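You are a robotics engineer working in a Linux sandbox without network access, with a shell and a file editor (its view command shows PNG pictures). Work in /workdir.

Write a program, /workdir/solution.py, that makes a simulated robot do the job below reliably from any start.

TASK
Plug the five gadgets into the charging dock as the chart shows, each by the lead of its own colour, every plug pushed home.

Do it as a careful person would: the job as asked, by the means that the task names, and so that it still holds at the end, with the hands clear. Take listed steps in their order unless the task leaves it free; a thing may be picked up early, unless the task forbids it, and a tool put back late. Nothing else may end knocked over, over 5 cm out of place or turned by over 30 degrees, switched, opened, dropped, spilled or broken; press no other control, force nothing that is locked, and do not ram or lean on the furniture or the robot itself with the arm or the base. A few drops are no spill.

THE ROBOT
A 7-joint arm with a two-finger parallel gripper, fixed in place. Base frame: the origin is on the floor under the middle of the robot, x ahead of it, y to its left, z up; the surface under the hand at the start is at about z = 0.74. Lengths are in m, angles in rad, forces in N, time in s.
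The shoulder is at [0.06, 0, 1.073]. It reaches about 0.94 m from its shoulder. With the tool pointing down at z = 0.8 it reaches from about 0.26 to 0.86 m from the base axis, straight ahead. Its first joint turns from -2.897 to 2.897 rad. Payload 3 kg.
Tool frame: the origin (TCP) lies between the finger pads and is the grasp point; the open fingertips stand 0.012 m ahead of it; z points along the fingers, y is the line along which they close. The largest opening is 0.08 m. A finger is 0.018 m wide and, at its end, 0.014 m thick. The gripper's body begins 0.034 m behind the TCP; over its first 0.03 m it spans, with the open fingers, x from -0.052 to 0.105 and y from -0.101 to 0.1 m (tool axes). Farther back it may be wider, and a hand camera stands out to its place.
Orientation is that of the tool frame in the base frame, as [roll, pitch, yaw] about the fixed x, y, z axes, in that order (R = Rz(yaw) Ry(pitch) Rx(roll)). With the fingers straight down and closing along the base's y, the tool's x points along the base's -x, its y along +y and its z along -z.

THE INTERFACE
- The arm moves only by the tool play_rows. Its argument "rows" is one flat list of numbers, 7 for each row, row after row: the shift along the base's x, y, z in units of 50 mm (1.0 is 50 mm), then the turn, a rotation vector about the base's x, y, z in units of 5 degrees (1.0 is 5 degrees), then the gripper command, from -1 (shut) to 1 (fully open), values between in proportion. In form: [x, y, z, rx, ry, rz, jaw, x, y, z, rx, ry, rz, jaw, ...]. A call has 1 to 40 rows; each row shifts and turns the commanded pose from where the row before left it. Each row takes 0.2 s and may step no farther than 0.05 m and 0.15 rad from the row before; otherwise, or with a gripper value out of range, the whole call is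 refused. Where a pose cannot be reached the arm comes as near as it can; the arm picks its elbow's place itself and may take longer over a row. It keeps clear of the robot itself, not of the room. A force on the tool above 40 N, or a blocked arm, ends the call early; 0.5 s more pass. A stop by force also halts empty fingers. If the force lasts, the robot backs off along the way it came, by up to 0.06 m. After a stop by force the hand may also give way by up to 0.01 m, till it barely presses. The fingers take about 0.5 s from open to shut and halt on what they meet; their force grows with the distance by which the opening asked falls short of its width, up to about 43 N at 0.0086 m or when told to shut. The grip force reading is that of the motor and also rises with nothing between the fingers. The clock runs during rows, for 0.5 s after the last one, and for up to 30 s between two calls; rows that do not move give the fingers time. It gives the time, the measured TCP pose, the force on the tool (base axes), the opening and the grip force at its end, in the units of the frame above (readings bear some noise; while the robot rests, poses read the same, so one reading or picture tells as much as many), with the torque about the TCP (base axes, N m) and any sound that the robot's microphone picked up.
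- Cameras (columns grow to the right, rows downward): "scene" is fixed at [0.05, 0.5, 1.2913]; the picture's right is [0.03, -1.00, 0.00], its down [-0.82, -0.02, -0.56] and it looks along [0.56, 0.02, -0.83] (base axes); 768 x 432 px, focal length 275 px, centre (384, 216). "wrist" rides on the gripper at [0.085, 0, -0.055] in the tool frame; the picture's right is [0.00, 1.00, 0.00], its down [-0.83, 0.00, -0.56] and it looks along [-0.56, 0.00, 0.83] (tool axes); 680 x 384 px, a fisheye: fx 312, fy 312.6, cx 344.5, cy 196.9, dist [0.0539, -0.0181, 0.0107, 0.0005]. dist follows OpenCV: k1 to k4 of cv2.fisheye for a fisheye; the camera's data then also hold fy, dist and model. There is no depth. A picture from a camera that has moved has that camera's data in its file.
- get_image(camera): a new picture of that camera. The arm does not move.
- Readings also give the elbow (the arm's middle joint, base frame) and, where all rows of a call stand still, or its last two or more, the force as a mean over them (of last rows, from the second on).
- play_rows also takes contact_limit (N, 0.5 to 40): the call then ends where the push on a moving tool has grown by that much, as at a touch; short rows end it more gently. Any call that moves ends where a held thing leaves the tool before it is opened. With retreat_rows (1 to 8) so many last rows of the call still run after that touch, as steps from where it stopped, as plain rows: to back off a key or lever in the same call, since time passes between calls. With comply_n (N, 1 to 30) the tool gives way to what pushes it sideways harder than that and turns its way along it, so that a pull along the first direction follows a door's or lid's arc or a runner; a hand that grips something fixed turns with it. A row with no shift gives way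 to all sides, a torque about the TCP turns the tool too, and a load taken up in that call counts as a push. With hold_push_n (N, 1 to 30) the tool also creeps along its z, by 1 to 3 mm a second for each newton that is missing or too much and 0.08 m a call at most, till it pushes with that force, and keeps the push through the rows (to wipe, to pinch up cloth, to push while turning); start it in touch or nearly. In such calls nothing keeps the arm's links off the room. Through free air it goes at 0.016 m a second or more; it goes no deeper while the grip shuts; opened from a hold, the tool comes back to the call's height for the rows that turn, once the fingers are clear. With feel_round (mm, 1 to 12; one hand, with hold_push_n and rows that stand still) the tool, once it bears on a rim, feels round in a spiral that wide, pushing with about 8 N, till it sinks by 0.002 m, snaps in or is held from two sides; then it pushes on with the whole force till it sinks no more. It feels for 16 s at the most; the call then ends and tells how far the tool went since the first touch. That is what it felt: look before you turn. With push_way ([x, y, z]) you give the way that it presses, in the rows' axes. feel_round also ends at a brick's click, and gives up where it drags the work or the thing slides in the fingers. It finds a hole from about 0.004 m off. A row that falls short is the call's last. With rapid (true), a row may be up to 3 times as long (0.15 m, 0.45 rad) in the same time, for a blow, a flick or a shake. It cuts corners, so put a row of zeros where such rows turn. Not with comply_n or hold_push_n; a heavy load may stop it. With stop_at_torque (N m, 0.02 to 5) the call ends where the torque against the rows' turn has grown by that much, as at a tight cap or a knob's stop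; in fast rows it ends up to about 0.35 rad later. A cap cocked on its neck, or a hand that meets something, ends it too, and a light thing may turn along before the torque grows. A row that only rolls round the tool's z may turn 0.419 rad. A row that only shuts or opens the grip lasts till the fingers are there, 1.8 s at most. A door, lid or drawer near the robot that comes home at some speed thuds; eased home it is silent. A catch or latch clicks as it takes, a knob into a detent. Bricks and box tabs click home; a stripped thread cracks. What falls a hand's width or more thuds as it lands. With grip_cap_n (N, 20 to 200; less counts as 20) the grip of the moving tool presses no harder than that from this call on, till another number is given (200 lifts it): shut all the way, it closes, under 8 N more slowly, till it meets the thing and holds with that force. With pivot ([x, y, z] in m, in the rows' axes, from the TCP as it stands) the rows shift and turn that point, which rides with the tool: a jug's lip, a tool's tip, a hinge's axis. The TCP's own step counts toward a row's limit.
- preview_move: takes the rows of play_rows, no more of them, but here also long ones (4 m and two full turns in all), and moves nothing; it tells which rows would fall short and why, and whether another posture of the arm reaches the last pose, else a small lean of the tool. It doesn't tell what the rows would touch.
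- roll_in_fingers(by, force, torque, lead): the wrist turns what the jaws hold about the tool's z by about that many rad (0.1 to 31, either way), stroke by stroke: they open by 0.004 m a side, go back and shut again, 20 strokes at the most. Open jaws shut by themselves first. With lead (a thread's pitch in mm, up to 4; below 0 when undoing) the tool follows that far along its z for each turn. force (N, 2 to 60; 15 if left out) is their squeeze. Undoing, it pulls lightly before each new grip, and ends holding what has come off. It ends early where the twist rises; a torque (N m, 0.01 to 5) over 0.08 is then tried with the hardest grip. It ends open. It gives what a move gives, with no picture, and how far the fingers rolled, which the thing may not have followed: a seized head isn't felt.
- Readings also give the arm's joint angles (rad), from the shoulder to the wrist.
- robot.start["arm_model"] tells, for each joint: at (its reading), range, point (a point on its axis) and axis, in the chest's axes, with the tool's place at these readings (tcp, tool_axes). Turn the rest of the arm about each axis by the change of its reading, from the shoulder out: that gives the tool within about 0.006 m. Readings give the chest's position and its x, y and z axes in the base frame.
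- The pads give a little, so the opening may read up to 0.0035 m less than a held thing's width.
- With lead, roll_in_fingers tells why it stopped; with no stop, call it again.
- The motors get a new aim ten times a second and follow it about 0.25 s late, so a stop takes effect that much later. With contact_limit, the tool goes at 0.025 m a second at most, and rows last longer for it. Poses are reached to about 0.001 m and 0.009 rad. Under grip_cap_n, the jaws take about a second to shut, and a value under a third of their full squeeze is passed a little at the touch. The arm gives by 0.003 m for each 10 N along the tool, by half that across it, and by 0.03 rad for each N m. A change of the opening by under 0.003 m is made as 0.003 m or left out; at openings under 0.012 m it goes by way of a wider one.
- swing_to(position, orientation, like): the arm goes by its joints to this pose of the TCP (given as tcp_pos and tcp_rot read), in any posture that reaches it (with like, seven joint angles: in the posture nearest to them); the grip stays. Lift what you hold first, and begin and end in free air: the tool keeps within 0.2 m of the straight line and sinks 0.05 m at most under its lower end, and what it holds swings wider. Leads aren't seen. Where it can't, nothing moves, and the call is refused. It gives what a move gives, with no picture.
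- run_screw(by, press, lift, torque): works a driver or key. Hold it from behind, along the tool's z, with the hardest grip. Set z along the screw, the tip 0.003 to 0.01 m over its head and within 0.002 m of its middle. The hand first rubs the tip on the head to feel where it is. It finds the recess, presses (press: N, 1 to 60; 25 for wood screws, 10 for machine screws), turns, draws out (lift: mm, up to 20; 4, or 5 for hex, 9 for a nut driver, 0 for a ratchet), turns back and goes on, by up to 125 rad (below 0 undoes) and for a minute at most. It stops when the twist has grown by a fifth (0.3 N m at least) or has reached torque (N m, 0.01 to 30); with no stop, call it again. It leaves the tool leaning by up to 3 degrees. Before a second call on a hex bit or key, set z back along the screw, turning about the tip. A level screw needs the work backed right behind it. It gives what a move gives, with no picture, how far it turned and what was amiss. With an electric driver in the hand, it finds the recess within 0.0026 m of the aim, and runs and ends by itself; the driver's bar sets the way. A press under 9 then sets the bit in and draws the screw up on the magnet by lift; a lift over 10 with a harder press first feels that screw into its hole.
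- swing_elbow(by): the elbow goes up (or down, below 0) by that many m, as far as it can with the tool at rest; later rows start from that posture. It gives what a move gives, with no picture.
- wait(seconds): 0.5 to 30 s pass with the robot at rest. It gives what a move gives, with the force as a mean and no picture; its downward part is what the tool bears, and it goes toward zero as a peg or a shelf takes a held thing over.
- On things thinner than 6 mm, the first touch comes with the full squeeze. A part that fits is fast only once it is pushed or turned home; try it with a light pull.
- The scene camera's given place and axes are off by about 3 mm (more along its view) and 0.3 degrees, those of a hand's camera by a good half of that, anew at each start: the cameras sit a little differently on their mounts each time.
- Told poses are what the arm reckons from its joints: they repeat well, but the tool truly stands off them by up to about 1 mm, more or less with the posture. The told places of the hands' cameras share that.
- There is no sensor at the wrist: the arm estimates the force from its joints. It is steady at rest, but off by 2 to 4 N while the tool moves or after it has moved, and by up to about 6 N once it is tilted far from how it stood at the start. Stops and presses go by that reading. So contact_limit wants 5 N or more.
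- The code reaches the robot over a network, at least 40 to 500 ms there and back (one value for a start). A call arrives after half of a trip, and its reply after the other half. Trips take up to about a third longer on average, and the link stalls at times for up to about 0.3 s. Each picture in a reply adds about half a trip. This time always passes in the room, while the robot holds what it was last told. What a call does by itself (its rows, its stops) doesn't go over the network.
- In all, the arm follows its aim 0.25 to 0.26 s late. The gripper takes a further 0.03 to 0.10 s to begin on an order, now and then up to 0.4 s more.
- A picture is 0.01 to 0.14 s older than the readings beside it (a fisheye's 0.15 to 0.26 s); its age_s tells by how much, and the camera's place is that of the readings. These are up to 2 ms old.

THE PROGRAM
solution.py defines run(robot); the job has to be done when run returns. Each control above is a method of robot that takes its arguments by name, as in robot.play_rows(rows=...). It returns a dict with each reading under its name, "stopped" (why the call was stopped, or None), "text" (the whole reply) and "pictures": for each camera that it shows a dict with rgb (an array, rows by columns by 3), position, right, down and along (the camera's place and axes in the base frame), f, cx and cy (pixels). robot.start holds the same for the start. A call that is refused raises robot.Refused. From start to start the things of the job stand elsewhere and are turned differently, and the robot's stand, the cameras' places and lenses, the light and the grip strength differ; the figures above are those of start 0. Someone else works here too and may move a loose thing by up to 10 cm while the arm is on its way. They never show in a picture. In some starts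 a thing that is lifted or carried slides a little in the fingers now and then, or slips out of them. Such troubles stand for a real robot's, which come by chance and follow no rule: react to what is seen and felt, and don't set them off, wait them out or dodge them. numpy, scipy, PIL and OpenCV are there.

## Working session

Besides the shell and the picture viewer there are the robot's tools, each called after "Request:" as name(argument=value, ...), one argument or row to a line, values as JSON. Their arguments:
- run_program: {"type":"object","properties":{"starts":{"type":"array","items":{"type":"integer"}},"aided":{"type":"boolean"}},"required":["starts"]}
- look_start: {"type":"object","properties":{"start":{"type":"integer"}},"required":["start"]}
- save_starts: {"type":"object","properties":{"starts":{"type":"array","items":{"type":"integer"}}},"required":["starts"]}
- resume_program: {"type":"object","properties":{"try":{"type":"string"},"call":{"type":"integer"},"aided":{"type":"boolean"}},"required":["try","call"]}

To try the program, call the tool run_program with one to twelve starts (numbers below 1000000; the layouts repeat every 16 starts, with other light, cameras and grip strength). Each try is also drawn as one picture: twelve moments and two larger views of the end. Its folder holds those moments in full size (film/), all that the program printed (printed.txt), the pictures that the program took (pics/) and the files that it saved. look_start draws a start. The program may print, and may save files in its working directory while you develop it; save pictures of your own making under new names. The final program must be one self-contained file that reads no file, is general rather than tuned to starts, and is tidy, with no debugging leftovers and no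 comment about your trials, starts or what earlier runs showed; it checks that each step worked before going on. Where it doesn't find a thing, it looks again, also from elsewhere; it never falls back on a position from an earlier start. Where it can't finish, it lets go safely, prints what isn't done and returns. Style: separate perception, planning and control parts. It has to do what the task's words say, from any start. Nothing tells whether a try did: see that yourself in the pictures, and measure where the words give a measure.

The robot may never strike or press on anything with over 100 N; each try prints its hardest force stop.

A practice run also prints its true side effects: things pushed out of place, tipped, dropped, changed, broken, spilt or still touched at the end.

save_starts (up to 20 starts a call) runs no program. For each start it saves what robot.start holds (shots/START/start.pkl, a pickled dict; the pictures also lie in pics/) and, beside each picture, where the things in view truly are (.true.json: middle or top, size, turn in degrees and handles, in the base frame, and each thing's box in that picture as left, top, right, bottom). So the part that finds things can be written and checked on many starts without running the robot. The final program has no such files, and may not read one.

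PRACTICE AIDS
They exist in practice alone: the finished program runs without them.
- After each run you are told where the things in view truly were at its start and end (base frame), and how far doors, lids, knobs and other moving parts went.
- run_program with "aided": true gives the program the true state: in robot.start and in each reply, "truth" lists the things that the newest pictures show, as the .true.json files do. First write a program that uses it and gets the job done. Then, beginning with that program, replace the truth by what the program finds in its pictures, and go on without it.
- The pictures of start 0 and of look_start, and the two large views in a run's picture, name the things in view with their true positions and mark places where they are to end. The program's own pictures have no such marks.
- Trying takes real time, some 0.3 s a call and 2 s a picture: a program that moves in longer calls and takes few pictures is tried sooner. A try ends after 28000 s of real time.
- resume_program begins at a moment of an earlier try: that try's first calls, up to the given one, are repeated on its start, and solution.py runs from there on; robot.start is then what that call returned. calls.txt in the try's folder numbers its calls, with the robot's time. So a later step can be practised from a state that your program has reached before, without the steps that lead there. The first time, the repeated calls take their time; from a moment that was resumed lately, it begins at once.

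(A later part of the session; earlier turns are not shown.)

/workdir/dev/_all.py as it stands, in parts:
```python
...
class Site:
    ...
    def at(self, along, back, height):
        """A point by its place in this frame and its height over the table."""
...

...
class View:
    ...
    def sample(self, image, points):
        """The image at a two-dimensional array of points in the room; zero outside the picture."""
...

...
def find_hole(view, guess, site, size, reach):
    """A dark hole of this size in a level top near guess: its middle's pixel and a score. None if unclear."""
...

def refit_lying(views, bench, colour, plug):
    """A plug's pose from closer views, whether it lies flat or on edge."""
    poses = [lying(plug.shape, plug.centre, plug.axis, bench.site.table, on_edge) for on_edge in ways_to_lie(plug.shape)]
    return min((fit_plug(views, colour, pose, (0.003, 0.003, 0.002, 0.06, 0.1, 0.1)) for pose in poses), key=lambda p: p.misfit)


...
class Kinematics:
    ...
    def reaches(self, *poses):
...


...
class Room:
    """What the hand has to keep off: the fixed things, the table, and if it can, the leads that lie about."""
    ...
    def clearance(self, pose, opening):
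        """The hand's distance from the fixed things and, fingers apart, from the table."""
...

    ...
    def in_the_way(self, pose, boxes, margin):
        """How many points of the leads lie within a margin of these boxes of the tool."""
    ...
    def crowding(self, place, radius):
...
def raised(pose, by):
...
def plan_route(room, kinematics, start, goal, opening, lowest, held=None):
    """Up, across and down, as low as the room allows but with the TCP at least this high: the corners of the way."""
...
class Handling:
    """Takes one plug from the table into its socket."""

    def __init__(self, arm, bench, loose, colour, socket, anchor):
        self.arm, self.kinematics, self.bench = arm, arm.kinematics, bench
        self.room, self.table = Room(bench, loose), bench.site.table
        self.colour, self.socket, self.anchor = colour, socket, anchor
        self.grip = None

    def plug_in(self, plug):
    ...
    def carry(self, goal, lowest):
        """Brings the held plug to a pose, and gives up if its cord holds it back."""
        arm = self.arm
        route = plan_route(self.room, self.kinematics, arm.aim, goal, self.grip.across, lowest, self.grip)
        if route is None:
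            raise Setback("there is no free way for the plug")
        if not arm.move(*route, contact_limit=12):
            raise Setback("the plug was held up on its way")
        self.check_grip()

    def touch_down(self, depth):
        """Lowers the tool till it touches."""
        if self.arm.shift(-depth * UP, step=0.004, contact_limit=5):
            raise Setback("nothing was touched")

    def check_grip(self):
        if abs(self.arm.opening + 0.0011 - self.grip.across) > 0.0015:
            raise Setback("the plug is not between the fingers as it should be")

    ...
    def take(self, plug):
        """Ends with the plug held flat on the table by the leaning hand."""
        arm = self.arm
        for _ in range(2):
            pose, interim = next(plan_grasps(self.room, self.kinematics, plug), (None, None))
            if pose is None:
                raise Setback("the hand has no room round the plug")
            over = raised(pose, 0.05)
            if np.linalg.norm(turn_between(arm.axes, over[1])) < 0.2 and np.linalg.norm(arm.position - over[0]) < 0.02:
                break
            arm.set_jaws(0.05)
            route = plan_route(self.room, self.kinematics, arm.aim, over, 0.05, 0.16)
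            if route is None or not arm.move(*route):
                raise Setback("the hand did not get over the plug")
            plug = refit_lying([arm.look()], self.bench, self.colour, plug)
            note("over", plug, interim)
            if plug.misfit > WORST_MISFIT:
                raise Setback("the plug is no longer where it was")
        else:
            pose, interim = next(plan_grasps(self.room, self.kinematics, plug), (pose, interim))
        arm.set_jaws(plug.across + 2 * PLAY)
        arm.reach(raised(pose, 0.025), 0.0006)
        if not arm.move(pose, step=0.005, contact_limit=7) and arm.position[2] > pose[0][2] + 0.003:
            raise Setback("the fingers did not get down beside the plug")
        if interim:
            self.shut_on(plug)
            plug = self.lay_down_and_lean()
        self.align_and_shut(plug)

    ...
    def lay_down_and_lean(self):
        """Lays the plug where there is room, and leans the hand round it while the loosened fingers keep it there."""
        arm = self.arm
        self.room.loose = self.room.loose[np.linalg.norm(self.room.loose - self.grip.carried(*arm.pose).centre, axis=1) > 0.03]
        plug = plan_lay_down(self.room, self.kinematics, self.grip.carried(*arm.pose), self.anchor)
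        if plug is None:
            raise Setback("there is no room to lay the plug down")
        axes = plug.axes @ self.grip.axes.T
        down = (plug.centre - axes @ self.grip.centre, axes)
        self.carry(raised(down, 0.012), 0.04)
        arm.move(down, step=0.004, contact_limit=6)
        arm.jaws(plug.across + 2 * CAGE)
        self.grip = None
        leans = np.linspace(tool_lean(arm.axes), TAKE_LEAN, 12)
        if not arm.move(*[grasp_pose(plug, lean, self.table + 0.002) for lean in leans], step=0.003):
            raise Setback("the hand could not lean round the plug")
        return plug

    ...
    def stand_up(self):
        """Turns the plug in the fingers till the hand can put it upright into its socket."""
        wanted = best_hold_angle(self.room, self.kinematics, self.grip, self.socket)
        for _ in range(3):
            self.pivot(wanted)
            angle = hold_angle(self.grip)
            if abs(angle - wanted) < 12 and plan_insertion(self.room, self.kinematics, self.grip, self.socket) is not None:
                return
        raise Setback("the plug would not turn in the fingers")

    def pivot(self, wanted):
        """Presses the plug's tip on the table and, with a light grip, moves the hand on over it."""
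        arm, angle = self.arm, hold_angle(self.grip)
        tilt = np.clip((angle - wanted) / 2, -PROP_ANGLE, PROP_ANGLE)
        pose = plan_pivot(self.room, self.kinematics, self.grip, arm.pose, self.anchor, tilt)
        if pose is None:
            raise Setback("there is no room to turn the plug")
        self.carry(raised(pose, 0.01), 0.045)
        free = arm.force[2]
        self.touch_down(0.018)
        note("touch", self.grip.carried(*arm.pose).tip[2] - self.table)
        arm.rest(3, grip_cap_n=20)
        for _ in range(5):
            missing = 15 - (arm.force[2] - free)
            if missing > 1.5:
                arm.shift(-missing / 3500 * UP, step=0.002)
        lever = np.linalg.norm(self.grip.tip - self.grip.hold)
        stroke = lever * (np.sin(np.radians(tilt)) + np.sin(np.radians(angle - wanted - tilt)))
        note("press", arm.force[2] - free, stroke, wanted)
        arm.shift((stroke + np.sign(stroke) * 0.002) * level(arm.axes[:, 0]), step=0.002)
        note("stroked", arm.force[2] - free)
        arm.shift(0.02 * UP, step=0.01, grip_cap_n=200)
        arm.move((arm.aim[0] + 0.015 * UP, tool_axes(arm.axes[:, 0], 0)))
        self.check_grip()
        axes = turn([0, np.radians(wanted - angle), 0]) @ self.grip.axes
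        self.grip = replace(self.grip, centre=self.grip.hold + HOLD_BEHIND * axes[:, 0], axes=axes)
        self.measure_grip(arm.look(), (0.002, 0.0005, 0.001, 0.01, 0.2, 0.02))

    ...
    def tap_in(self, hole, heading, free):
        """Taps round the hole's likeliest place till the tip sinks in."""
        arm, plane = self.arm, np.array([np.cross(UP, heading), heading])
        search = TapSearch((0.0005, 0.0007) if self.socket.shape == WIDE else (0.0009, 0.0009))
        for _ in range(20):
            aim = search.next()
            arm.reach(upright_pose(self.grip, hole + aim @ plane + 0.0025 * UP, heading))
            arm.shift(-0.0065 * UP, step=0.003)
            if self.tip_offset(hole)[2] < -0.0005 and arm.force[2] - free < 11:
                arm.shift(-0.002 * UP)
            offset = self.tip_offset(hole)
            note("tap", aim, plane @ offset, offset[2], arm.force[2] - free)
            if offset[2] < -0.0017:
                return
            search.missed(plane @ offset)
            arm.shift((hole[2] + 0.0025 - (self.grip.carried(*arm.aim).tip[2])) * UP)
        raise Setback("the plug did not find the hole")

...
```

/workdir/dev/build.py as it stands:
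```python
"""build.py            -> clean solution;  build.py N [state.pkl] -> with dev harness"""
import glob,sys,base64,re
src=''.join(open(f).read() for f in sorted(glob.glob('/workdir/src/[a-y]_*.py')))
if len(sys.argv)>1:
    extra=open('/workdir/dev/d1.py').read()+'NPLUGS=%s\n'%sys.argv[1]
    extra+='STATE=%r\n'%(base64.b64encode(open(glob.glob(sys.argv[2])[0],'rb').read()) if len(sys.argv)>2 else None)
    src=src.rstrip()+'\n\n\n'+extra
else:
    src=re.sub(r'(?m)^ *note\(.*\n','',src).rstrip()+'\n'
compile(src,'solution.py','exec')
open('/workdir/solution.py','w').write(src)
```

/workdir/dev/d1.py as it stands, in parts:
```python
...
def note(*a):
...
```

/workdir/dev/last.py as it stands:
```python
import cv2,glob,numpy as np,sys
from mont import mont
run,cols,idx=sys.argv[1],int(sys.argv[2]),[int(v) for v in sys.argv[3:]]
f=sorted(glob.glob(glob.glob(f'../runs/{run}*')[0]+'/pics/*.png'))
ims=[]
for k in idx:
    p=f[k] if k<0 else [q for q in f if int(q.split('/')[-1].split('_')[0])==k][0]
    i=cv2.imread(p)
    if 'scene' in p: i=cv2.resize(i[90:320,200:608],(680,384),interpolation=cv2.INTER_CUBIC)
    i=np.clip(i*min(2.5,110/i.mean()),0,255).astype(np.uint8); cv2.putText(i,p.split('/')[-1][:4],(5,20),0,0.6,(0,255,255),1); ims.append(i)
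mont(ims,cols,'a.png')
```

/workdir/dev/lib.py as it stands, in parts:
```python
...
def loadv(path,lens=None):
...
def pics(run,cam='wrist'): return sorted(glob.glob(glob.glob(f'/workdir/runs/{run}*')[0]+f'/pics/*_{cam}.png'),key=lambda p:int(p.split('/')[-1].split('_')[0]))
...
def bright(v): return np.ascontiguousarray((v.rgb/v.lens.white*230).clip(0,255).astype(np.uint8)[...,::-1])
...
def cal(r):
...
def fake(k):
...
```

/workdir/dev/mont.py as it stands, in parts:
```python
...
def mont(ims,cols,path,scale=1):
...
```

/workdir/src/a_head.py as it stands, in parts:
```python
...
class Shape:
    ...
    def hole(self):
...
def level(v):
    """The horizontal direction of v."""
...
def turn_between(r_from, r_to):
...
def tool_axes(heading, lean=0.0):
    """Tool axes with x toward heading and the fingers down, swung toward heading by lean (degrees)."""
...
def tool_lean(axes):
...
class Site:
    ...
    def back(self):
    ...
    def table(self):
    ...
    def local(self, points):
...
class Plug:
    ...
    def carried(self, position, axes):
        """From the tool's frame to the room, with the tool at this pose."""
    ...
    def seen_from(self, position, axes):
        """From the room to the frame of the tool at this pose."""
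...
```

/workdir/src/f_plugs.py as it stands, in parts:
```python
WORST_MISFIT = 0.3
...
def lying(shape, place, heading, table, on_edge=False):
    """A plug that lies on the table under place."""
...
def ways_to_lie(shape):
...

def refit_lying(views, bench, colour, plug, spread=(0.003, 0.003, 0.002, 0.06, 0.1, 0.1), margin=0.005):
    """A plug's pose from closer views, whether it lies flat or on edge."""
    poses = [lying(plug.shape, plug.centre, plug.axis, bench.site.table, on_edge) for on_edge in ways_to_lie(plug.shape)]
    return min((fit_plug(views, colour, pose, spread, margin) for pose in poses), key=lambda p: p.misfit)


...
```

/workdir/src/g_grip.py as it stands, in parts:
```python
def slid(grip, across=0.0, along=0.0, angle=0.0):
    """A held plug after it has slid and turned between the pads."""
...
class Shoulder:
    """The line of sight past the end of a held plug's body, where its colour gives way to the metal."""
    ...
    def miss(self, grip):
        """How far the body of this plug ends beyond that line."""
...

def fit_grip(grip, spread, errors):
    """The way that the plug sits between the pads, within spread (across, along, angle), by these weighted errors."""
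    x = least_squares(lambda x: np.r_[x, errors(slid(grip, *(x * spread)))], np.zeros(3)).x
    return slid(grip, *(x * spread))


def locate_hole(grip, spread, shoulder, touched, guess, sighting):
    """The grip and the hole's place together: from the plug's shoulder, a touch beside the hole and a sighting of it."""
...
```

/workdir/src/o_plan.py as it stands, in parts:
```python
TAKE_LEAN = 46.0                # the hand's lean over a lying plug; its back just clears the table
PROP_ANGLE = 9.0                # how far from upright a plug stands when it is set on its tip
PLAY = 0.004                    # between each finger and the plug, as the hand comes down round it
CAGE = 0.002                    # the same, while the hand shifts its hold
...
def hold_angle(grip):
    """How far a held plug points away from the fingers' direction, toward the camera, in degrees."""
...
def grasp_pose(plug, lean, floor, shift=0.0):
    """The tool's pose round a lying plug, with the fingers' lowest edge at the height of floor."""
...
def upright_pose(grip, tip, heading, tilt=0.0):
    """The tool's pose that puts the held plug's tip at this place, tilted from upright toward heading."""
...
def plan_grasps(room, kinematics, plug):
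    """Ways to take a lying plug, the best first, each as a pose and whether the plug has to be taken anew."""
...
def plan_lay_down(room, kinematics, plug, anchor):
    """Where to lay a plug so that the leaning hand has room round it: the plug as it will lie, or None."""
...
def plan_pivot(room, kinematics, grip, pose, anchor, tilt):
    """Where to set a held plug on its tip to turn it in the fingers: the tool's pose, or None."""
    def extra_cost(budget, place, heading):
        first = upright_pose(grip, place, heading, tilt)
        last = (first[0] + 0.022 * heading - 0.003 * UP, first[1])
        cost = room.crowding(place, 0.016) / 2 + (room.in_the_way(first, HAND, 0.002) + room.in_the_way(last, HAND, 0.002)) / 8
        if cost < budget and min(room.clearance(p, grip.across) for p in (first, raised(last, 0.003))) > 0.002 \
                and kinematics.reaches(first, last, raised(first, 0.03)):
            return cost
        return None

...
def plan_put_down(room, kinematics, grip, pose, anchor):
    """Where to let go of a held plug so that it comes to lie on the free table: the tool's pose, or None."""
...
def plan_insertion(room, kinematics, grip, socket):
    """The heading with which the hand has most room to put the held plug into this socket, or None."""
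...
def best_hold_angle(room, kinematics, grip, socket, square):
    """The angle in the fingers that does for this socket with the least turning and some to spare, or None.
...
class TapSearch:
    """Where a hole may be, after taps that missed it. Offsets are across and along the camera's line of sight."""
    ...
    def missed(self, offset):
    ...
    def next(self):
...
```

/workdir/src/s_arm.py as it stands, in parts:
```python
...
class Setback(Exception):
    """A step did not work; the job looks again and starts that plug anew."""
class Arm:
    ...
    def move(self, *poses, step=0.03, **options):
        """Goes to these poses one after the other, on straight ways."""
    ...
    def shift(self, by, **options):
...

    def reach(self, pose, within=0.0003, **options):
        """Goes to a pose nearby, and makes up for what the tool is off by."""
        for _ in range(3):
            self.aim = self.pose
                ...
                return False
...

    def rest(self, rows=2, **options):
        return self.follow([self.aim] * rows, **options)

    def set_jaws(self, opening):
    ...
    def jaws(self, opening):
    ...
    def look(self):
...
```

Request:
resume_program(
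  try="027_start0",
  call=135,
  aided=true,
)

```text
start 0: the program ran to its end; ended at 237 s after 8 calls; force stops 0; side effects: dock lead green b is still touched; picture: runs/029_start0/film.png
truly, at the start (base frame, m): red lead middle [0.278, 0.75, 0.742]; wide red plug middle [0.317, 0.641, 0.744], turned 37.0 degrees; small red plug middle [0.354, 0.662, 0.745], turned -69.0 degrees; green lead middle [0.581, 0.187, 0.742]; wide green plug middle [0.497, 0.266, 0.744], turned -110.0 degrees; small green plug middle [0.532, 0.29, 0.744], turned 124.0 degrees; blue lead middle [0.259, 0.536, 0.743]; wide blue plug middle [0.318, 0.437, 0.744], turned 20.0 degrees; small blue plug middle [0.348, 0.467, 0.744], turned -56.0 degrees; pink lead middle [0.187, 0.64, 0.742]; wide pink plug middle [0.267, 0.556, 0.744], turned -26.0 degrees; small pink plug middle [0.291, 0.591, 0.744], turned -36.0 degrees; yellow lead middle [0.561, 0.315, 0.742]; wide yellow plug middle [0.45, 0.351, 0.744], turned 142.0 degrees; small yellow plug middle [0.474, 0.385, 0.744], turned 143.0 degrees; music player middle [0.529, 0.557, 0.798], turned -45.0 degrees
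truly, at the end (base frame, m): red lead middle [0.278, 0.75, 0.742]; wide red plug middle [0.317, 0.641, 0.744], turned 37.0 degrees; small red plug middle [0.354, 0.662, 0.745], turned -69.0 degrees; green lead middle [0.424, 0.585, 0.829]; wide green plug middle [0.425, 0.549, 0.785], turned 44.0 degrees; small green plug middle [0.475, 0.612, 0.852], turned -135.0 degrees; blue lead middle [0.259, 0.536, 0.743]; wide blue plug middle [0.318, 0.437, 0.744], turned 20.0 degrees; small blue plug middle [0.348, 0.467, 0.744], turned -132.0 degrees; pink lead middle [0.187, 0.64, 0.742]; wide pink plug middle [0.267, 0.556, 0.744], turned -26.0 degrees; small pink plug middle [0.291, 0.591, 0.744], turned -36.0 degrees; yellow lead middle [0.562, 0.318, 0.742]; wide yellow plug middle [0.449, 0.352, 0.744], turned -132.0 degrees; small yellow plug middle [0.474, 0.385, 0.744], turned 147.0 degrees; pocket speaker middle [0.474, 0.612, 0.791], turned -45.0 degrees
0 d,n,z [ 0.8  0.8 -4.3] rot [ 0.4 -0.   0.1] F [ 1.2 -1.3 10.1] False
[([0.475, 0.612, 0.852], 10)]
1 d,n,z [ 0.8  1.3 -4.2] rot [ 0.3 -0.   0.2] F [ 1.5 -2.9 13.7] False
2 d,n,z [ 0.8  1.  -4.3] rot [ 0.4 -0.   0.1] F [ 0.8 -3.9 18.9] False
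3 d,n,z [ 0.8  1.3 -4.3] rot [0.4 0.1 0.2] F [ 0.4 -4.1 21.8] False
4 d,n,z [ 0.8  1.6 -4.2] rot [0.5 0.1 0.2] F [ 0.2 -5.  26.8] False
[([0.475, 0.612, 0.852], 10)]
```

```bash
cd /workdir/dev; python3 - <<'EOF'
import cv2,glob,numpy as np
from mont import mont
f=[glob.glob('../runs/027*/pics/273_wrist.png')[0]]+sorted(glob.glob('../runs/029*/pics/*wrist.png'))[-2:]
mont([cv2.resize((cv2.imread(p)[190:330,295:395]*1.8).clip(0,255).astype(np.uint8),None,fx=4,fy=4,interpolation=cv2.INTER_CUBIC) for p in f],3,'a.png')
EOF
```

```text
(no output)
```

View /workdir/dev/a.png

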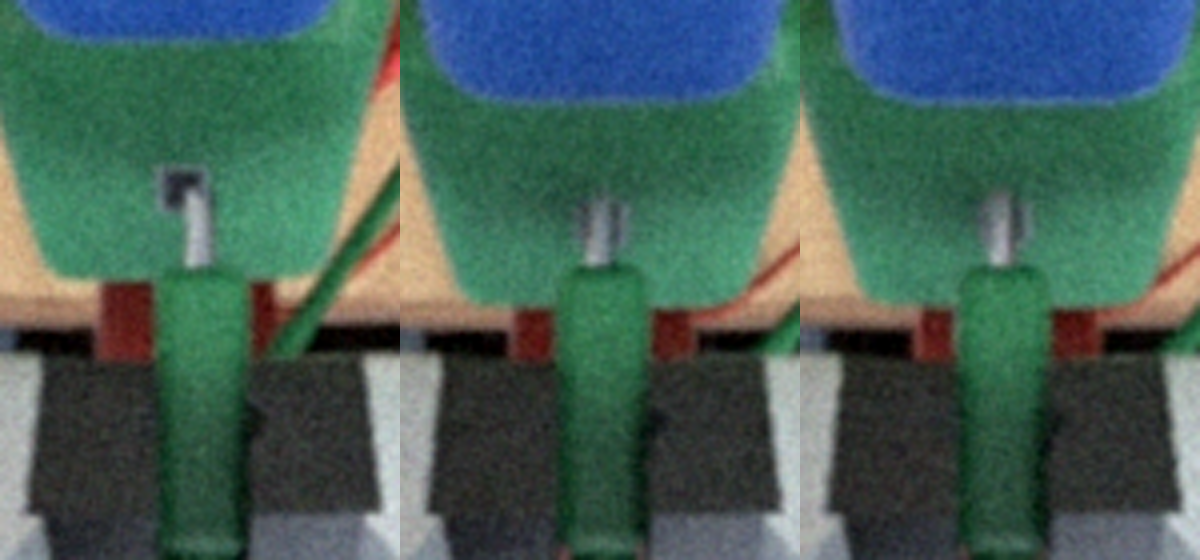

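```bash
cd /workdir/dev; cat > t10.py <<'EOF'
from lib import *
site,lens=cal('027*'); P=pics('027')
g=lambda n: loadv([p for p in P if n in p.split('/')[-1]][0],lens)
ims=[]
for n in ('103','107','134'):
    v=g(n); G=lambda a:np.repeat((a*255).astype(np.uint8)[...,None],3,2)
    ims+=[cv2.resize(i[170:384,245:445],None,fx=2,fy=2) for i in (bright(v),)]
mont(ims,3,'a.png')
EOF
python3 t10.py
```

```text
(no output)
```

View /workdir/dev/a.png

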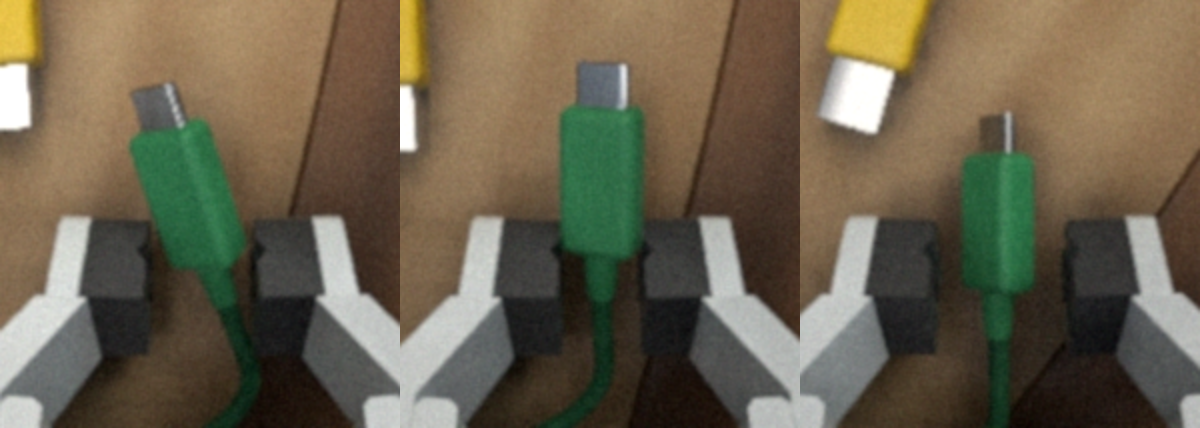

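```bash
cd /workdir; cat > src/t_skills.py <<'EOF'
class Handling:
    """Takes one plug from the table into its socket."""

    def __init__(self, arm, bench, loose, colour, socket, anchor):
        self.arm, self.kinematics, self.bench = arm, arm.kinematics, bench
        self.room, self.table = Room(bench, loose), bench.site.table
        self.colour, self.socket, self.anchor = colour, socket, anchor
        self.grip = None                                    # the held plug, in the tool's frame
        self.doubt = np.array([0.0005, 0.0004, 0.02])       # how well that is known: across, along, angle

    def plug_in(self, plug):
        try:
            self.take(plug)
            self.stand_up()
            self.insert()
        except Setback as setback:
            note("SETBACK", setback)
            self.give_up()
            raise

    def give_up(self):
        """Lays down whatever is held, and leaves the hand open and raised."""
        arm = self.arm
        arm.aim = arm.pose
        if self.grip is not None and arm.opening > 0.002:
            arm.shift(0.015 * UP, step=0.005, grip_cap_n=200)
            pose = plan_put_down(self.room, self.kinematics, self.grip, arm.pose, self.anchor)
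            route = pose and plan_route(self.room, self.kinematics, arm.aim, raised(pose, 0.012), self.grip.across, 0.04, self.grip)
            if route and arm.move(*route, contact_limit=12):
                arm.move(pose, step=0.004, contact_limit=6)
        arm.jaws(0.028)
        arm.shift(0.06 * UP, step=0.01)

    # -- moving and feeling ---------------------------------------------------------------------------

    def carry(self, goal, lowest):
        """Brings the held plug to a pose, and gives up if its cord holds it back."""
        arm = self.arm
        route = plan_route(self.room, self.kinematics, arm.aim, goal, self.grip.across, lowest, self.grip)
        if route is None:
            raise Setback("there is no free way for the plug")
        if not arm.move(*route, contact_limit=12):
            raise Setback("the plug was held up on its way")
        self.check_grip()

    def touch_down(self, depth):
        """Lowers the tool till it touches."""
        if self.arm.shift(-depth * UP, step=0.004, contact_limit=5):
            raise Setback("nothing was touched")

    def check_grip(self):
        shape = self.grip.shape
        if not shape.thickness - 0.0015 < self.arm.held_width < shape.diagonal + 0.0015:
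            raise Setback("the plug is not between the fingers")

    def sits_square(self):
        """Tells from the opening whether the pads bear on two faces of the plug, and takes note which."""
        ways = [replace(self.grip, on_edge=way) for way in ways_to_lie(self.grip.shape)]
        self.grip = min(ways, key=lambda way: abs(way.across - self.arm.held_width))
        return self.grip.shape == SMALL_ROUND or abs(self.grip.across - self.arm.held_width) < 0.0005

    def see_shoulder(self, view):
        shoulder = Shoulder(view, self.arm.pose, self.colour, self.grip)
        if shoulder.ray is None:
            raise Setback("the plug is not seen in the fingers")
        return shoulder

    # -- taking ---------------------------------------------------------------------------------------

    def take(self, plug):
        """Ends with the plug held flat on the table by the leaning hand."""
        arm = self.arm
        for _ in range(3):
            pose, interim = next(plan_grasps(self.room, self.kinematics, plug), (None, None))
            if pose is None:
                raise Setback("the hand has no room round the plug")
            over = raised(pose, 0.05)
            if np.linalg.norm(turn_between(arm.axes, over[1])) < 0.2 and np.linalg.norm(arm.position - over[0]) < 0.02:
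                break
            arm.set_jaws(0.05)
            route = plan_route(self.room, self.kinematics, arm.aim, over, 0.05, 0.16)
            if route is None or not arm.move(*route):
                raise Setback("the hand did not get over the plug")
            plug = refit_lying([arm.look()], self.bench, self.colour, plug)
            note("over", plug, interim)
            if plug.misfit > WORST_MISFIT:
                raise Setback("the plug is no longer where it was")
        else:
            raise Setback("the plug does not lie still")
        arm.set_jaws(plug.shape.diagonal + 2 * PLAY)
        arm.move(raised(pose, 0.025), step=0.008)
        if not arm.move(pose, step=0.005, contact_limit=7) and arm.position[2] > pose[0][2] + 0.003:
            raise Setback("the fingers did not get down beside the plug")
        if interim:
            self.shut_on(plug)
            self.check_grip()
            plug = self.lay_down_and_lean()
        self.shut_at_the_right_place(plug)

    def shut_on(self, plug):
        """Shuts the fingers; they bring the plug into line, but it may stay rolled onto a corner."""
        arm = self.arm
        arm.jaws(0)
        middle = plug.centre - ((plug.centre - arm.position) @ arm.axes[:, 1]) * arm.axes[:, 1]
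        underside = max(self.table, plug.centre[2] - plug.height / 2 - 0.003)
        self.grip = lying(plug.shape, middle, np.cross(UP, arm.axes[:, 1]), underside, plug.on_edge).seen_from(*arm.pose)
        square = self.sits_square()
        height = self.grip.height if square else 0.9 * plug.shape.diagonal
        self.grip.centre += (underside + height / 2 - self.grip.carried(*arm.pose).centre[2]) * arm.axes[2]
        note("shut", self.grip, arm.opening, arm.squeeze)

    def lay_down_and_lean(self):
        """Lays the plug where there is room, and leans the hand round it while the loosened fingers keep it there."""
        arm, held = self.arm, self.grip.carried(*self.arm.pose)
        self.room.loose = self.room.loose[np.linalg.norm(self.room.loose - held.centre, axis=1) > 0.03]
        plug = plan_lay_down(self.room, self.kinematics, held, self.anchor)
        if plug is None:
            raise Setback("there is no room to lay the plug down")
        axes = plug.axes @ self.grip.axes.T
        down = (plug.centre - axes @ self.grip.centre, axes)
        self.carry(raised(down, 0.012), 0.04)
        arm.move(down, step=0.004, contact_limit=6)
        arm.jaws(plug.shape.diagonal + 2 * CAGE)
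        self.grip = None
        leans = np.linspace(tool_lean(arm.axes), TAKE_LEAN, 12)
        if not arm.move(*[grasp_pose(plug, lean, self.table + 0.002) for lean in leans], step=0.003):
            raise Setback("the hand could not lean round the plug")
        arm.move(grasp_pose(plug, TAKE_LEAN, self.table + 0.001))
        return plug

    def shut_at_the_right_place(self, plug):
        """Shuts and looks; if the plug is held too far along, loosens the fingers and shifts them."""
        arm = self.arm
        for _ in range(3):
            self.shut_on(plug)
            view = arm.look()
            shoulder = self.see_shoulder(view)
            off = shoulder.miss(self.grip)
            note("along", off)
            if abs(off) < 0.002:
                break
            arm.jaws(plug.shape.diagonal + 2 * CAGE)
            arm.shift(-off * level(plug.axis), step=0.003)
            plug = replace(plug, centre=plug.centre - off * level(plug.axis))
        else:
            raise Setback("the plug keeps shifting between the fingers")
        self.check_grip()
        self.grip = centred(view, arm.pose, self.colour, slid(self.grip, along=-off))
        note("grip", self.grip)

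    # -- turning it in the fingers --------------------------------------------------------------------

    def stand_up(self):
        """Turns the plug in the fingers till the hand can put it upright into its socket."""
        square = self.grip.shape == SMALL_ROUND
        for _ in range(5):
            wanted = best_hold_angle(self.room, self.kinematics, self.grip, self.socket, square)
            if wanted is None:
                raise Setback("the hand has no room at the socket")
            if wanted == hold_angle(self.grip):
                return
            self.pivot(wanted)
            square = self.sits_square()
        raise Setback("the plug would not turn in the fingers")

    def pivot(self, wanted):
        """Presses the plug's tip on the table and, with a light grip, moves the hand on over it."""
        arm, angle = self.arm, hold_angle(self.grip)
        tilt = np.clip((angle - wanted) / 2, -PROP_ANGLE, PROP_ANGLE)
        pose = plan_pivot(self.room, self.kinematics, self.grip, arm.pose, self.anchor, tilt)
        if pose is None:
            raise Setback("there is no room to turn the plug")
        self.carry(raised(pose, 0.012), 0.045)
        free, heading = arm.force[2], level(arm.axes[:, 0])
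        self.touch_down(0.024)
        propped = self.grip.carried(*arm.pose)
        note("touch", propped.bottom - self.table)
        arm.rest(3, grip_cap_n=20)
        lever, tilts = np.linalg.norm(self.grip.tip - self.grip.hold), np.radians(np.linspace(tilt, tilt + wanted - angle, 4))
        steps = lever * (np.outer(-np.diff(np.sin(tilts)), heading) + np.outer(np.diff(np.cos(tilts)), UP))
        for step in steps + 0.0007 * np.sign(tilt) * heading:
            for _ in range(4):
                if (missing := PROP_FORCE - (arm.force[2] - free)) > 2:
                    arm.shift(-missing / 3000 * UP, step=0.002)
            arm.shift(step, step=0.002)
            note("stroked", arm.force - free * UP)
        stood = arm.pose
        arm.shift(0.016 * UP, step=0.008, grip_cap_n=200)
        self.check_grip()
        self.sits_square()
        self.grip = slid(self.grip, angle=np.radians(wanted - angle))
        self.measure_grip(propped, stood)

    def measure_grip(self, propped, stood):
        """Finds out how the plug sits now: by a second touch, with the hand leaning, and by a look."""
        arm, heading = self.arm, level(self.arm.axes[:, 0])
        arm.move(raised(upright_pose(self.grip, propped.tip, heading, FEEL_ANGLE), 0.016))
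        self.touch_down(0.028)
        touched = arm.pose
        arm.shift(0.008 * UP)
        view = arm.look()
        shoulder = self.see_shoulder(view)

        def errors(grip):
            first, second = grip.carried(*stood), grip.carried(*touched)
            return (shoulder.miss(grip) / 0.00015, (first.bottom - second.bottom) / 0.0004, (second.bottom - self.table) / 0.0008,
                    (first.tip - propped.tip) @ heading / 0.003)

        self.grip = centred(view, arm.pose, self.colour, fit_grip(self.grip, (0.0015, 0.002, 0.2), errors))
        self.doubt = np.array([0.0007, 0.0005, 0.04])
        note("pivoted", self.grip, arm.opening, np.array(errors(self.grip)) + 1e-9)

    # -- putting it in --------------------------------------------------------------------------------

    def insert(self):
        arm, site, socket = self.arm, self.bench.site, self.socket
        heading = plan_insertion(self.room, self.kinematics, self.grip, socket)
        self.carry(upright_pose(self.grip, socket.place + 0.04 * UP, heading), 0.08)
        view = arm.look()
        shoulder, found = self.see_shoulder(view), find_hole(view, socket.place, site, socket.shape.hole, 0.003)
        note("hover", shoulder.miss(self.grip), found and found[1], arm.joints)
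        if abs(shoulder.miss(self.grip)) > 0.0008:
            self.doubt = np.array([0.0015, 0.005, 0.06])
        self.grip = fit_grip(self.grip, self.doubt, lambda grip: shoulder.miss(grip) / 0.00015)
        beside = 0.008 * site.back if socket.shape == WIDE else -0.0115 * np.sign(site.local(socket.place)[0] + 0.01) * site.along
        arm.move(upright_pose(self.grip, socket.place + beside + 0.006 * UP, heading), step=0.01)
        free = arm.force[2]
        self.touch_down(0.012)
        note("touch", self.grip.carried(*arm.pose).bottom - socket.place[2], arm.force[2] - free)
        self.grip, hole = locate_hole(self.grip, self.doubt, shoulder, arm.pose, socket.place, found and (view, found[0]))
        note("grip", self.grip, "hole", site.local(hole) - site.local(socket.place))
        self.tap_in(hole, heading, free)
        self.let_go()

    def depth_in(self, hole):
        return hole[2] - self.grip.carried(*self.arm.pose).bottom

    def tap_in(self, hole, heading, free):
        """Taps round the hole's likeliest place till the tip goes in."""
        arm, plane = self.arm, np.array([np.cross(UP, heading), heading])
        window = (0.0005, 0.0007) if self.socket.shape == WIDE else (0.0008, 0.0009)
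        search, stray = TapSearch(window, (0.0004, 0.0004 + self.doubt[0])), np.zeros(2)

        def lower(offset, height):
            """Comes down at this offset from the hole; gives the offset that the tip has in fact."""
            pose = upright_pose(self.grip, hole + (offset - stray) @ plane, heading)
            up = (arm.aim[0] + (pose[0][2] + 0.004 - arm.aim[0][2]) * UP, arm.aim[1])
            arm.move(up, raised(pose, 0.004), step=0.006)
            arm.move(raised(pose, height), step=0.002)
            return plane @ (self.grip.carried(*arm.pose).tip - hole)

        stray = lower(np.zeros(2), 0.001)
        for _ in range(16):
            aim = search.next()
            offset = lower(aim, -0.003)
            note("tap", aim, offset, self.depth_in(hole), arm.force[2] - free)
            if self.depth_in(hole) > 0.0004 and self.push_home(hole, free):
                return
            search.missed(offset)
            stray = stray + 0.6 * (offset - aim)
        raise Setback("the plug did not find the hole")

    def push_home(self, hole, free):
        """Pushes straight down till the plug snaps in and stops, or the force is as high as it may need to be."""
        arm, snapped, column = self.arm, False, self.arm.position
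        for _ in range(25):
            depth, push = self.depth_in(hole), arm.force[2] - free
            note("push", depth, push, snapped, arm.position - column, arm.force)
            if push > 29 or (snapped and push > 15):
                break
            arm.shift(0.5 * (column - arm.position) * (1, 1, 0) - np.clip((33 - push) / 4000, 0.0015, 0.004) * UP, step=0.002)
            snapped = snapped or "snap" in arm.text
        return snapped or depth > self.grip.shape.tip - 0.001

    def let_go(self):
        arm = self.arm
        arm.shift((arm.position - arm.aim[0]) * (0, 0, 1))
        arm.jaws(self.grip.across + 2 * CAGE + 0.001)
        self.grip = None
        arm.shift(0.06 * UP, step=0.01)


EOF
python3 - <<'EOF'
p='/workdir/src/o_plan.py'; s=open(p).read()
s=s.replace('''PLAY = 0.004 ''','''PROP_FORCE = 14.0               # how hard it is pressed on the table then
FEEL_ANGLE = 50.0               # how far from upright it is when its place in the fingers is felt for
PLAY = 0.004 ''')
s=s.replace('''        cost = room.crowding(place, 0.016) / 2 + (room.in_the_way(first, HAND, 0.002) + room.in_the_way(last, HAND, 0.002)) / 8
        if cost < budget and min(room.clearance(p, grip.across) for p in (first, raised(last, 0.003))) > 0.002 \\
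                and kinematics.reaches(first, last, raised(first, 0.03)):
''','''        feeling = upright_pose(slid(grip, angle=np.radians(-2 * tilt)), place, heading, FEEL_ANGLE)
        cost = room.crowding(place, 0.016) / 2 + (room.in_the_way(first, HAND, 0.002) + room.in_the_way(last, HAND, 0.002)) / 8
        if cost < budget and min(room.clearance(p, grip.across) for p in (first, raised(last, 0.003), raised(feeling, -0.004))) > 0.002 \\
                and kinematics.reaches(first, last, raised(first, 0.03), feeling):
''')
open(p,'w').write(s)
p='/workdir/src/g_grip.py'; s=open(p).read()
s=s.replace('''def fit_grip(''','''def centred(view, pose, colour, grip):
    """The grip, with its place across the fingers as the camera sees it against the table."""
    plug, reach = grip.carried(*pose), grip.shape.diagonal / 2 + 0.0015
    offsets = np.linspace(-reach, reach, 81)
    line = plug.centre + (plug.shape.length / 2 - np.array([[0.003], [0.004], [0.005]])) * plug.axis
    cover = view.sample(view.cover(colour), line[:, None] + offsets[:, None] * pose[1][:, 1]).mean(0) + 1e-6
    centre = grip.centre.copy()
    centre[1] = np.clip(centre[1] + cover @ offsets / cover.sum(), -0.0007, 0.0007)
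    return replace(grip, centre=centre)


def fit_grip(''')
open(p,'w').write(s)
p='/workdir/src/f_plugs.py'; s=open(p).read()
s=s.replace('def refit_lying(views, bench, colour, plug, spread=(0.003, 0.003, 0.002, 0.06, 0.1, 0.1), margin=0.005):','def refit_lying(views, bench, colour, plug):').replace('pose, spread, margin) for pose in poses)','pose, (0.003, 0.003, 0.002, 0.06, 0.1, 0.1)) for pose in poses)')
open(p,'w').write(s)
p='/workdir/src/s_arm.py'; s=open(p).read()
a=s.index('    def reach('); b=s.index('    def rest(')
s=s[:a]+s[b:]
open(p,'w').write(s)
EOF
cd dev; python3 build.py 4 '../runs/026*/state62.pkl'
```

```text
(no output)
```

Request:
resume_program(
  try="026_start0",
  call=62,
  aided=true,
)

```text
start 0: the program ran to its end; ended at 364 s after 164 calls; force stops 0; side effects: none; picture: runs/030_start0/film.png
truly, at the start (base frame, m): red lead middle [0.278, 0.75, 0.742]; wide red plug middle [0.317, 0.641, 0.744], turned 37.0 degrees; small red plug middle [0.354, 0.662, 0.745], turned -69.0 degrees; green lead middle [0.581, 0.187, 0.742]; wide green plug middle [0.497, 0.266, 0.744], turned -110.0 degrees; small green plug middle [0.532, 0.29, 0.744], turned 124.0 degrees; blue lead middle [0.259, 0.536, 0.743]; wide blue plug middle [0.318, 0.437, 0.744], turned 20.0 degrees; small blue plug middle [0.348, 0.467, 0.744], turned -56.0 degrees; pink lead middle [0.187, 0.64, 0.742]; wide pink plug middle [0.267, 0.556, 0.744], turned -26.0 degrees; small pink plug middle [0.291, 0.591, 0.744], turned -36.0 degrees; yellow lead middle [0.561, 0.315, 0.742]; wide yellow plug middle [0.45, 0.351, 0.744], turned 142.0 degrees; small yellow plug middle [0.474, 0.385, 0.744], turned 143.0 degrees; music player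 middle [0.529, 0.557, 0.798], turned -45.0 degrees
truly, at the end (base frame, m): red lead middle [0.278, 0.75, 0.742]; wide red plug middle [0.317, 0.641, 0.744], turned 37.0 degrees; small red plug middle [0.354, 0.662, 0.745], turned -69.0 degrees; green lead middle [0.42, 0.59, 0.83]; wide green plug middle [0.425, 0.549, 0.785], turned 43.0 degrees; small green plug middle [0.473, 0.613, 0.846], turned -132.0 degrees; blue lead middle [0.406, 0.566, 0.786]; wide blue plug middle [0.473, 0.501, 0.785], turned 45.0 degrees; small blue plug middle [0.39, 0.462, 0.746], turned -166.0 degrees; pink lead middle [0.187, 0.64, 0.742]; wide pink plug middle [0.267, 0.556, 0.744], turned 59.0 degrees; small pink plug middle [0.291, 0.591, 0.744], turned -36.0 degrees; yellow lead middle [0.562, 0.318, 0.742]; wide yellow plug middle [0.449, 0.352, 0.744], turned -131.0 degrees; small yellow plug middle [0.474, 0.385, 0.744], turned 147.0 degrees; pocket radio middle [0.419, 0.667, 0.8], turned -45.0 degrees
SETBACK the hand has no room round the plug
SETBACK the hand has no room round the plug
seated 3
```

```bash
cd /workdir; cat runs/030*/log.txt
```

```text
[70 t115] next green s [ 172.9 -125.6    4.1] hd150 p0 m0.07
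[73 t126] over s [ 172.7 -125.4    4.7] hd151 p-1 m0.08 True
[76 t131] shut s a=89.8 yaw=-0.0 hold[-0.3 -0.   8. ] tip[27.5 -0.   8. ] m0.00 13.0mm 42.50
[82 t148] shut sE a=44.0 yaw=0.0 hold[-6.3 -0.  10.2] tip[13.  -0.  30.2] m0.00 6.7mm 43.50
[84 t148]    truth hold~ [ 5.   0.7 21.9] tilt 90 lean 46.01 foot [0.74, 0.753]
[84 t148] along -7.8mm
[87 t153] shut sE a=44.0 yaw=0.0 hold[-6.8 -0.  11.5] tip[12.5 -0.  31.5] m0.00 6.7mm 43.00
[89 t154]    truth hold~ [ 0.7  0.4 19.2] tilt 90 lean 46.01 foot [0.74, 0.752]
[89 t154] along -2.4mm
[92 t158] shut sE a=43.9 yaw=0.0 hold[-6.3 -0.  10. ] tip[13. -0. 30.] m0.00 7.0mm 42.90
[94 t159]    truth hold~ [ 1.2  0.5 16.2] tilt 91 lean 46.07 foot [0.74, 0.753]
[94 t159] along -1.2mm
[94 t159] grip sE a=43.9 yaw=0.0 hold[-5.4  0.7 10.9] tip[13.8  0.7 30.8] m0.00
[96 t165] touch -0.3mm
[99 t169] stroked [-2.   0.3 11.8]
[102 t172] stroked [-1.8  0.  11.2]
[104 t174] stroked [-2.4  1.1 13.8]
[110 t181]    truth hold~ [-2.5  0.3 16.5] tilt 54 lean 24.01 foot [0.746, 0.779]
[110 t181] pivoted sE a=29.9 yaw=0.0 hold[-6.5  0.7  8.9] tip[ 7.3  0.7 32.9] m0.00 7.0mm [ 0.1  0.2 -0.   0.8]
[112 t186] touch 0.2mm
[115 t189] stroked [-0.7 -0.3 12.8]
[116 t190] stroked [-3.3  0.4 12.7]
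[117 t191] stroked [-3.4  1.6 11.8]
[123 t198]    truth hold~ [-3.5  0.7 16.2] tilt 51 lean 25.78 foot [0.746, 0.78]
[123 t198] pivoted sE a=25.6 yaw=0.0 hold[-6.8  0.7  8.3] tip[ 5.2  0.7 33.4] m0.00 7.0mm [0.  0.1 0.  0.2]
[126 t213]    truth hold~ [-2.9  0.1 16.3] tilt 0 lean -25.61 foot [0.873, 0.912]
[126 t213] hover -0.7mm 0.91 [ 0.9  0.8 -0.1  1.4  0.6  1.  -1.8]
[128 t216] touch 0.1mm 0.90
[128 t216] grip sE a=26.1 yaw=0.0 hold[-6.1  0.7  8.7] tip[ 6.1  0.7 33.6] m0.00 hole [ 0. -0.  0.]
[132 t221] tap [-0. -0.] [ 0.2 -0.1] 0.2mm 5.10
[134 t224] tap [-0.  1.] [0.2 0.9] 1.1mm 3.90
[134 t224] push 1.1mm 3.90 False [0. 0. 0.] [-1.  -1.5  5.4]
[135 t225] push 3.0mm 7.10 False [ 0.6  0.1 -1.9] [-0.8 -2.3  8.6]
[136 t226] push 5.6mm 8.50 True [ 0.4 -0.1 -4.5] [-1.3 -2.  10. ]
[137 t228] push 6.7mm 13.10 True [ 0.5  0.2 -5.6] [-1.8 -2.9 14.6]
[138 t229] push 6.7mm 19.90 True [ 0.9  0.6 -5.6] [-2.1 -4.3 21.4]
[149 t245] next blue W [ -66.8 -155.4    4.3] hd88 p0 m0.05
[152 t258] over W [ -66.4 -155.     3.9] hd88 p-2 m0.04 False
[155 t263] shut W a=44.0 yaw=0.0 hold[-7.2  0.  10.3] tip[16.2  0.  34.6] m0.00 14.9mm 42.50
[157 t264]    truth hold~ [ 0.8 -0.  17.6] tilt 90 lean 46.01 foot [0.74, 0.749]
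[157 t264] along -0.6mm
[157 t264] grip W a=44.0 yaw=0.0 hold[-6.8  0.6 10.7] tip[16.6  0.6 35. ] m0.00
[159 t271] touch -0.3mm
[162 t274] stroked [-1.1  0.4 12.9]
[163 t276] stroked [-1.1  0.9  9.6]
[165 t278] stroked [ 0.3 -0.8 12.3]
[171 t285]    truth hold~ [-3.8 -0.  19.3] tilt 48 lean 23.89 foot [0.747, 0.784]
[171 t285] pivoted W a=22.8 yaw=0.0 hold[-8.3  0.6  8.6] tip[ 4.8  0.6 39.7] m0.00 14.9mm [0.1 0.1 0.  0.4]
[174 t295]    truth hold~ [-3.7 -0.1 19.4] tilt 2 lean -23.09 foot [0.813, 0.859]
[174 t295] hover -1.2mm 0.95 [ 1.   0.5 -0.1  2.2  0.   0.1  0.1]
[176 t298] touch -0.4mm 2.20
[176 t298] grip W a=23.4 yaw=0.0 hold[-7.2  0.6  9.1] tip[ 6.2  0.6 40.1] m0.00 hole [-0.3  0.2 -0.1]
[180 t303] tap [-0. -0.] [-0.1  0.1] 2.1mm 3.80
[180 t303] push 2.1mm 3.80 False [0. 0. 0.] [-1.4 -1.3  4.8]
[181 t304] push 4.5mm 5.70 False [-0.2  0.  -2.4] [-2.2 -1.8  6.7]
[182 t306] push 5.8mm 11.60 False [ 0.   0.2 -3.7] [-4.2 -3.3 12.6]
[183 t307] push 6.9mm 16.60 False [ 0.3  0.4 -4.9] [-5.5 -2.4 17.6]
[184 t308] push 7.0mm 22.60 False [ 0.8  0.8 -5.1] [-6.7 -4.5 23.6]
[185 t309] push 8.0mm 24.30 False [ 0.5  0.5 -6.1] [-5.4 -3.3 25.3]
[186 t310] push 8.2mm 27.50 False [ 0.5  0.5 -6.3] [-6.2 -4.3 28.5]
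[187 t311] push 8.4mm 31.40 False [ 0.4  0.4 -6.6] [-7.2 -5.5 32.4]
[189 t314] tap [-0.  -1.2] [ 0.6 -1.4] 0.1mm 5.50
[191 t317] tap [-0.   1.4] [0.  1.3] 2.1mm 3.10
[191 t317] push 2.1mm 3.10 False [0. 0. 0.] [-2.2  0.1  4.1]
[192 t318] push 3.3mm 7.20 False [ 0.3  0.1 -1.3] [-2.5 -1.   8.2]
[193 t320] push 5.7mm 10.90 False [ 0.1  0.1 -3.7] [-3.5 -1.5 11.9]
[194 t321] push 7.9mm 13.70 False [-0.1  0.2 -5.9] [-3.1 -1.6 14.7]
[195 t322] push 11.9mm 14.00 True [-0.1  0.1 -9.9] [-4.  -2.4 15. ]
[196 t323] push 12.0mm 20.60 True [  0.    0.3 -10. ] [-5.6 -4.5 21.6]
[206 t335] next blue sE [-31.2 -86.6   5.8] hd61 p-0 m0.05
[206 t335] SETBACK the hand has no room round the plug
[216 t350] next blue sE [-31.1 -86.6   5.8] hd61 p-0 m0.05
[216 t350] SETBACK the hand has no room round the plug
```

```bash
cd /workdir/dev; ls ../runs/030*/pics/*.png | xargs -n1 basename | tr '\n' ' '; python3 - <<'EOF'
from lib import *
for k in (0,3,13,15):
    b,kin=fake(k); s=b.site
    print(k,[ (lean,''.join('#' if kin.reaches((s.at(0,-0.13,0.014),tool_axes(s.heading(h),lean))) else '.' for h in range(-180,180,15))) for lean in (0,46)])
print(kin.limits)
EOF
```

```text
082_wrist.png 085_wrist.png 089_wrist.png 102_wrist.png 107_wrist.png 113_wrist.png 131_wrist.png 146_wrist.png 150_wrist.png 171_wrist.png 175_wrist.png 179_wrist.png 184_wrist.png 199_wrist.png 203_wrist.png 234_wrist.png 237_wrist.png 238_wrist.png 239_scene.png 244_wrist.png 247_wrist.png 248_wrist.png 249_scene.png 254_wrist.png 257_wrist.png 0 [(0, '########################'), (46, '....###################.')]
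3 [(0, '########################'), (46, '...####################.')]
13 [(0, '########################'), (46, '...###################..')]
15 [(0, '########################'), (46, '...##################...')]
[[-2.8623  2.8623]
 [-1.7279  1.7279]
 [-2.8623  2.8623]
 [ 0.1047  3.0369]
 [-2.8623  2.8623]
 [-0.576   3.1241]
 [-3.6477  2.0769]]
```

```bash
cd /workdir/dev; python3 last.py 030 2 203 234 239 247
```

```text
(no output)
```

View /workdir/dev/a.png

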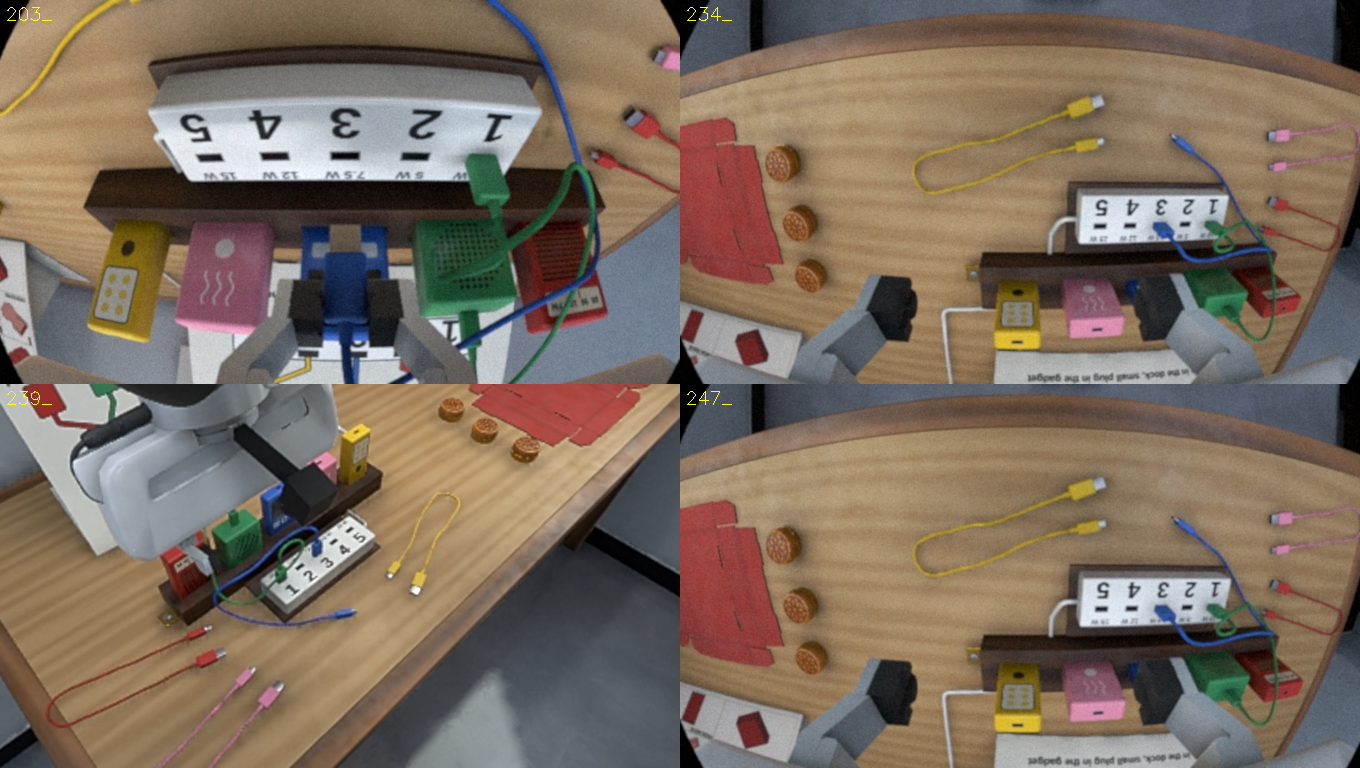

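```bash
cd /workdir/dev; cat > t10.py <<'EOF'
from lib import *
site,lens=cal('030*'); P=pics('030')
g=lambda n: loadv([p for p in P if n in p.split('/')[-1]][0],lens)
ims=[]
for n in ('184','199','203','146','150'):
    v=g(n)
    ims+=[cv2.resize(bright(v)[215:345,310:380],None,fx=4,fy=4,interpolation=cv2.INTER_CUBIC)]
mont(ims,5,'a.png')
EOF
python3 t10.py
```

```text
(no output)
```

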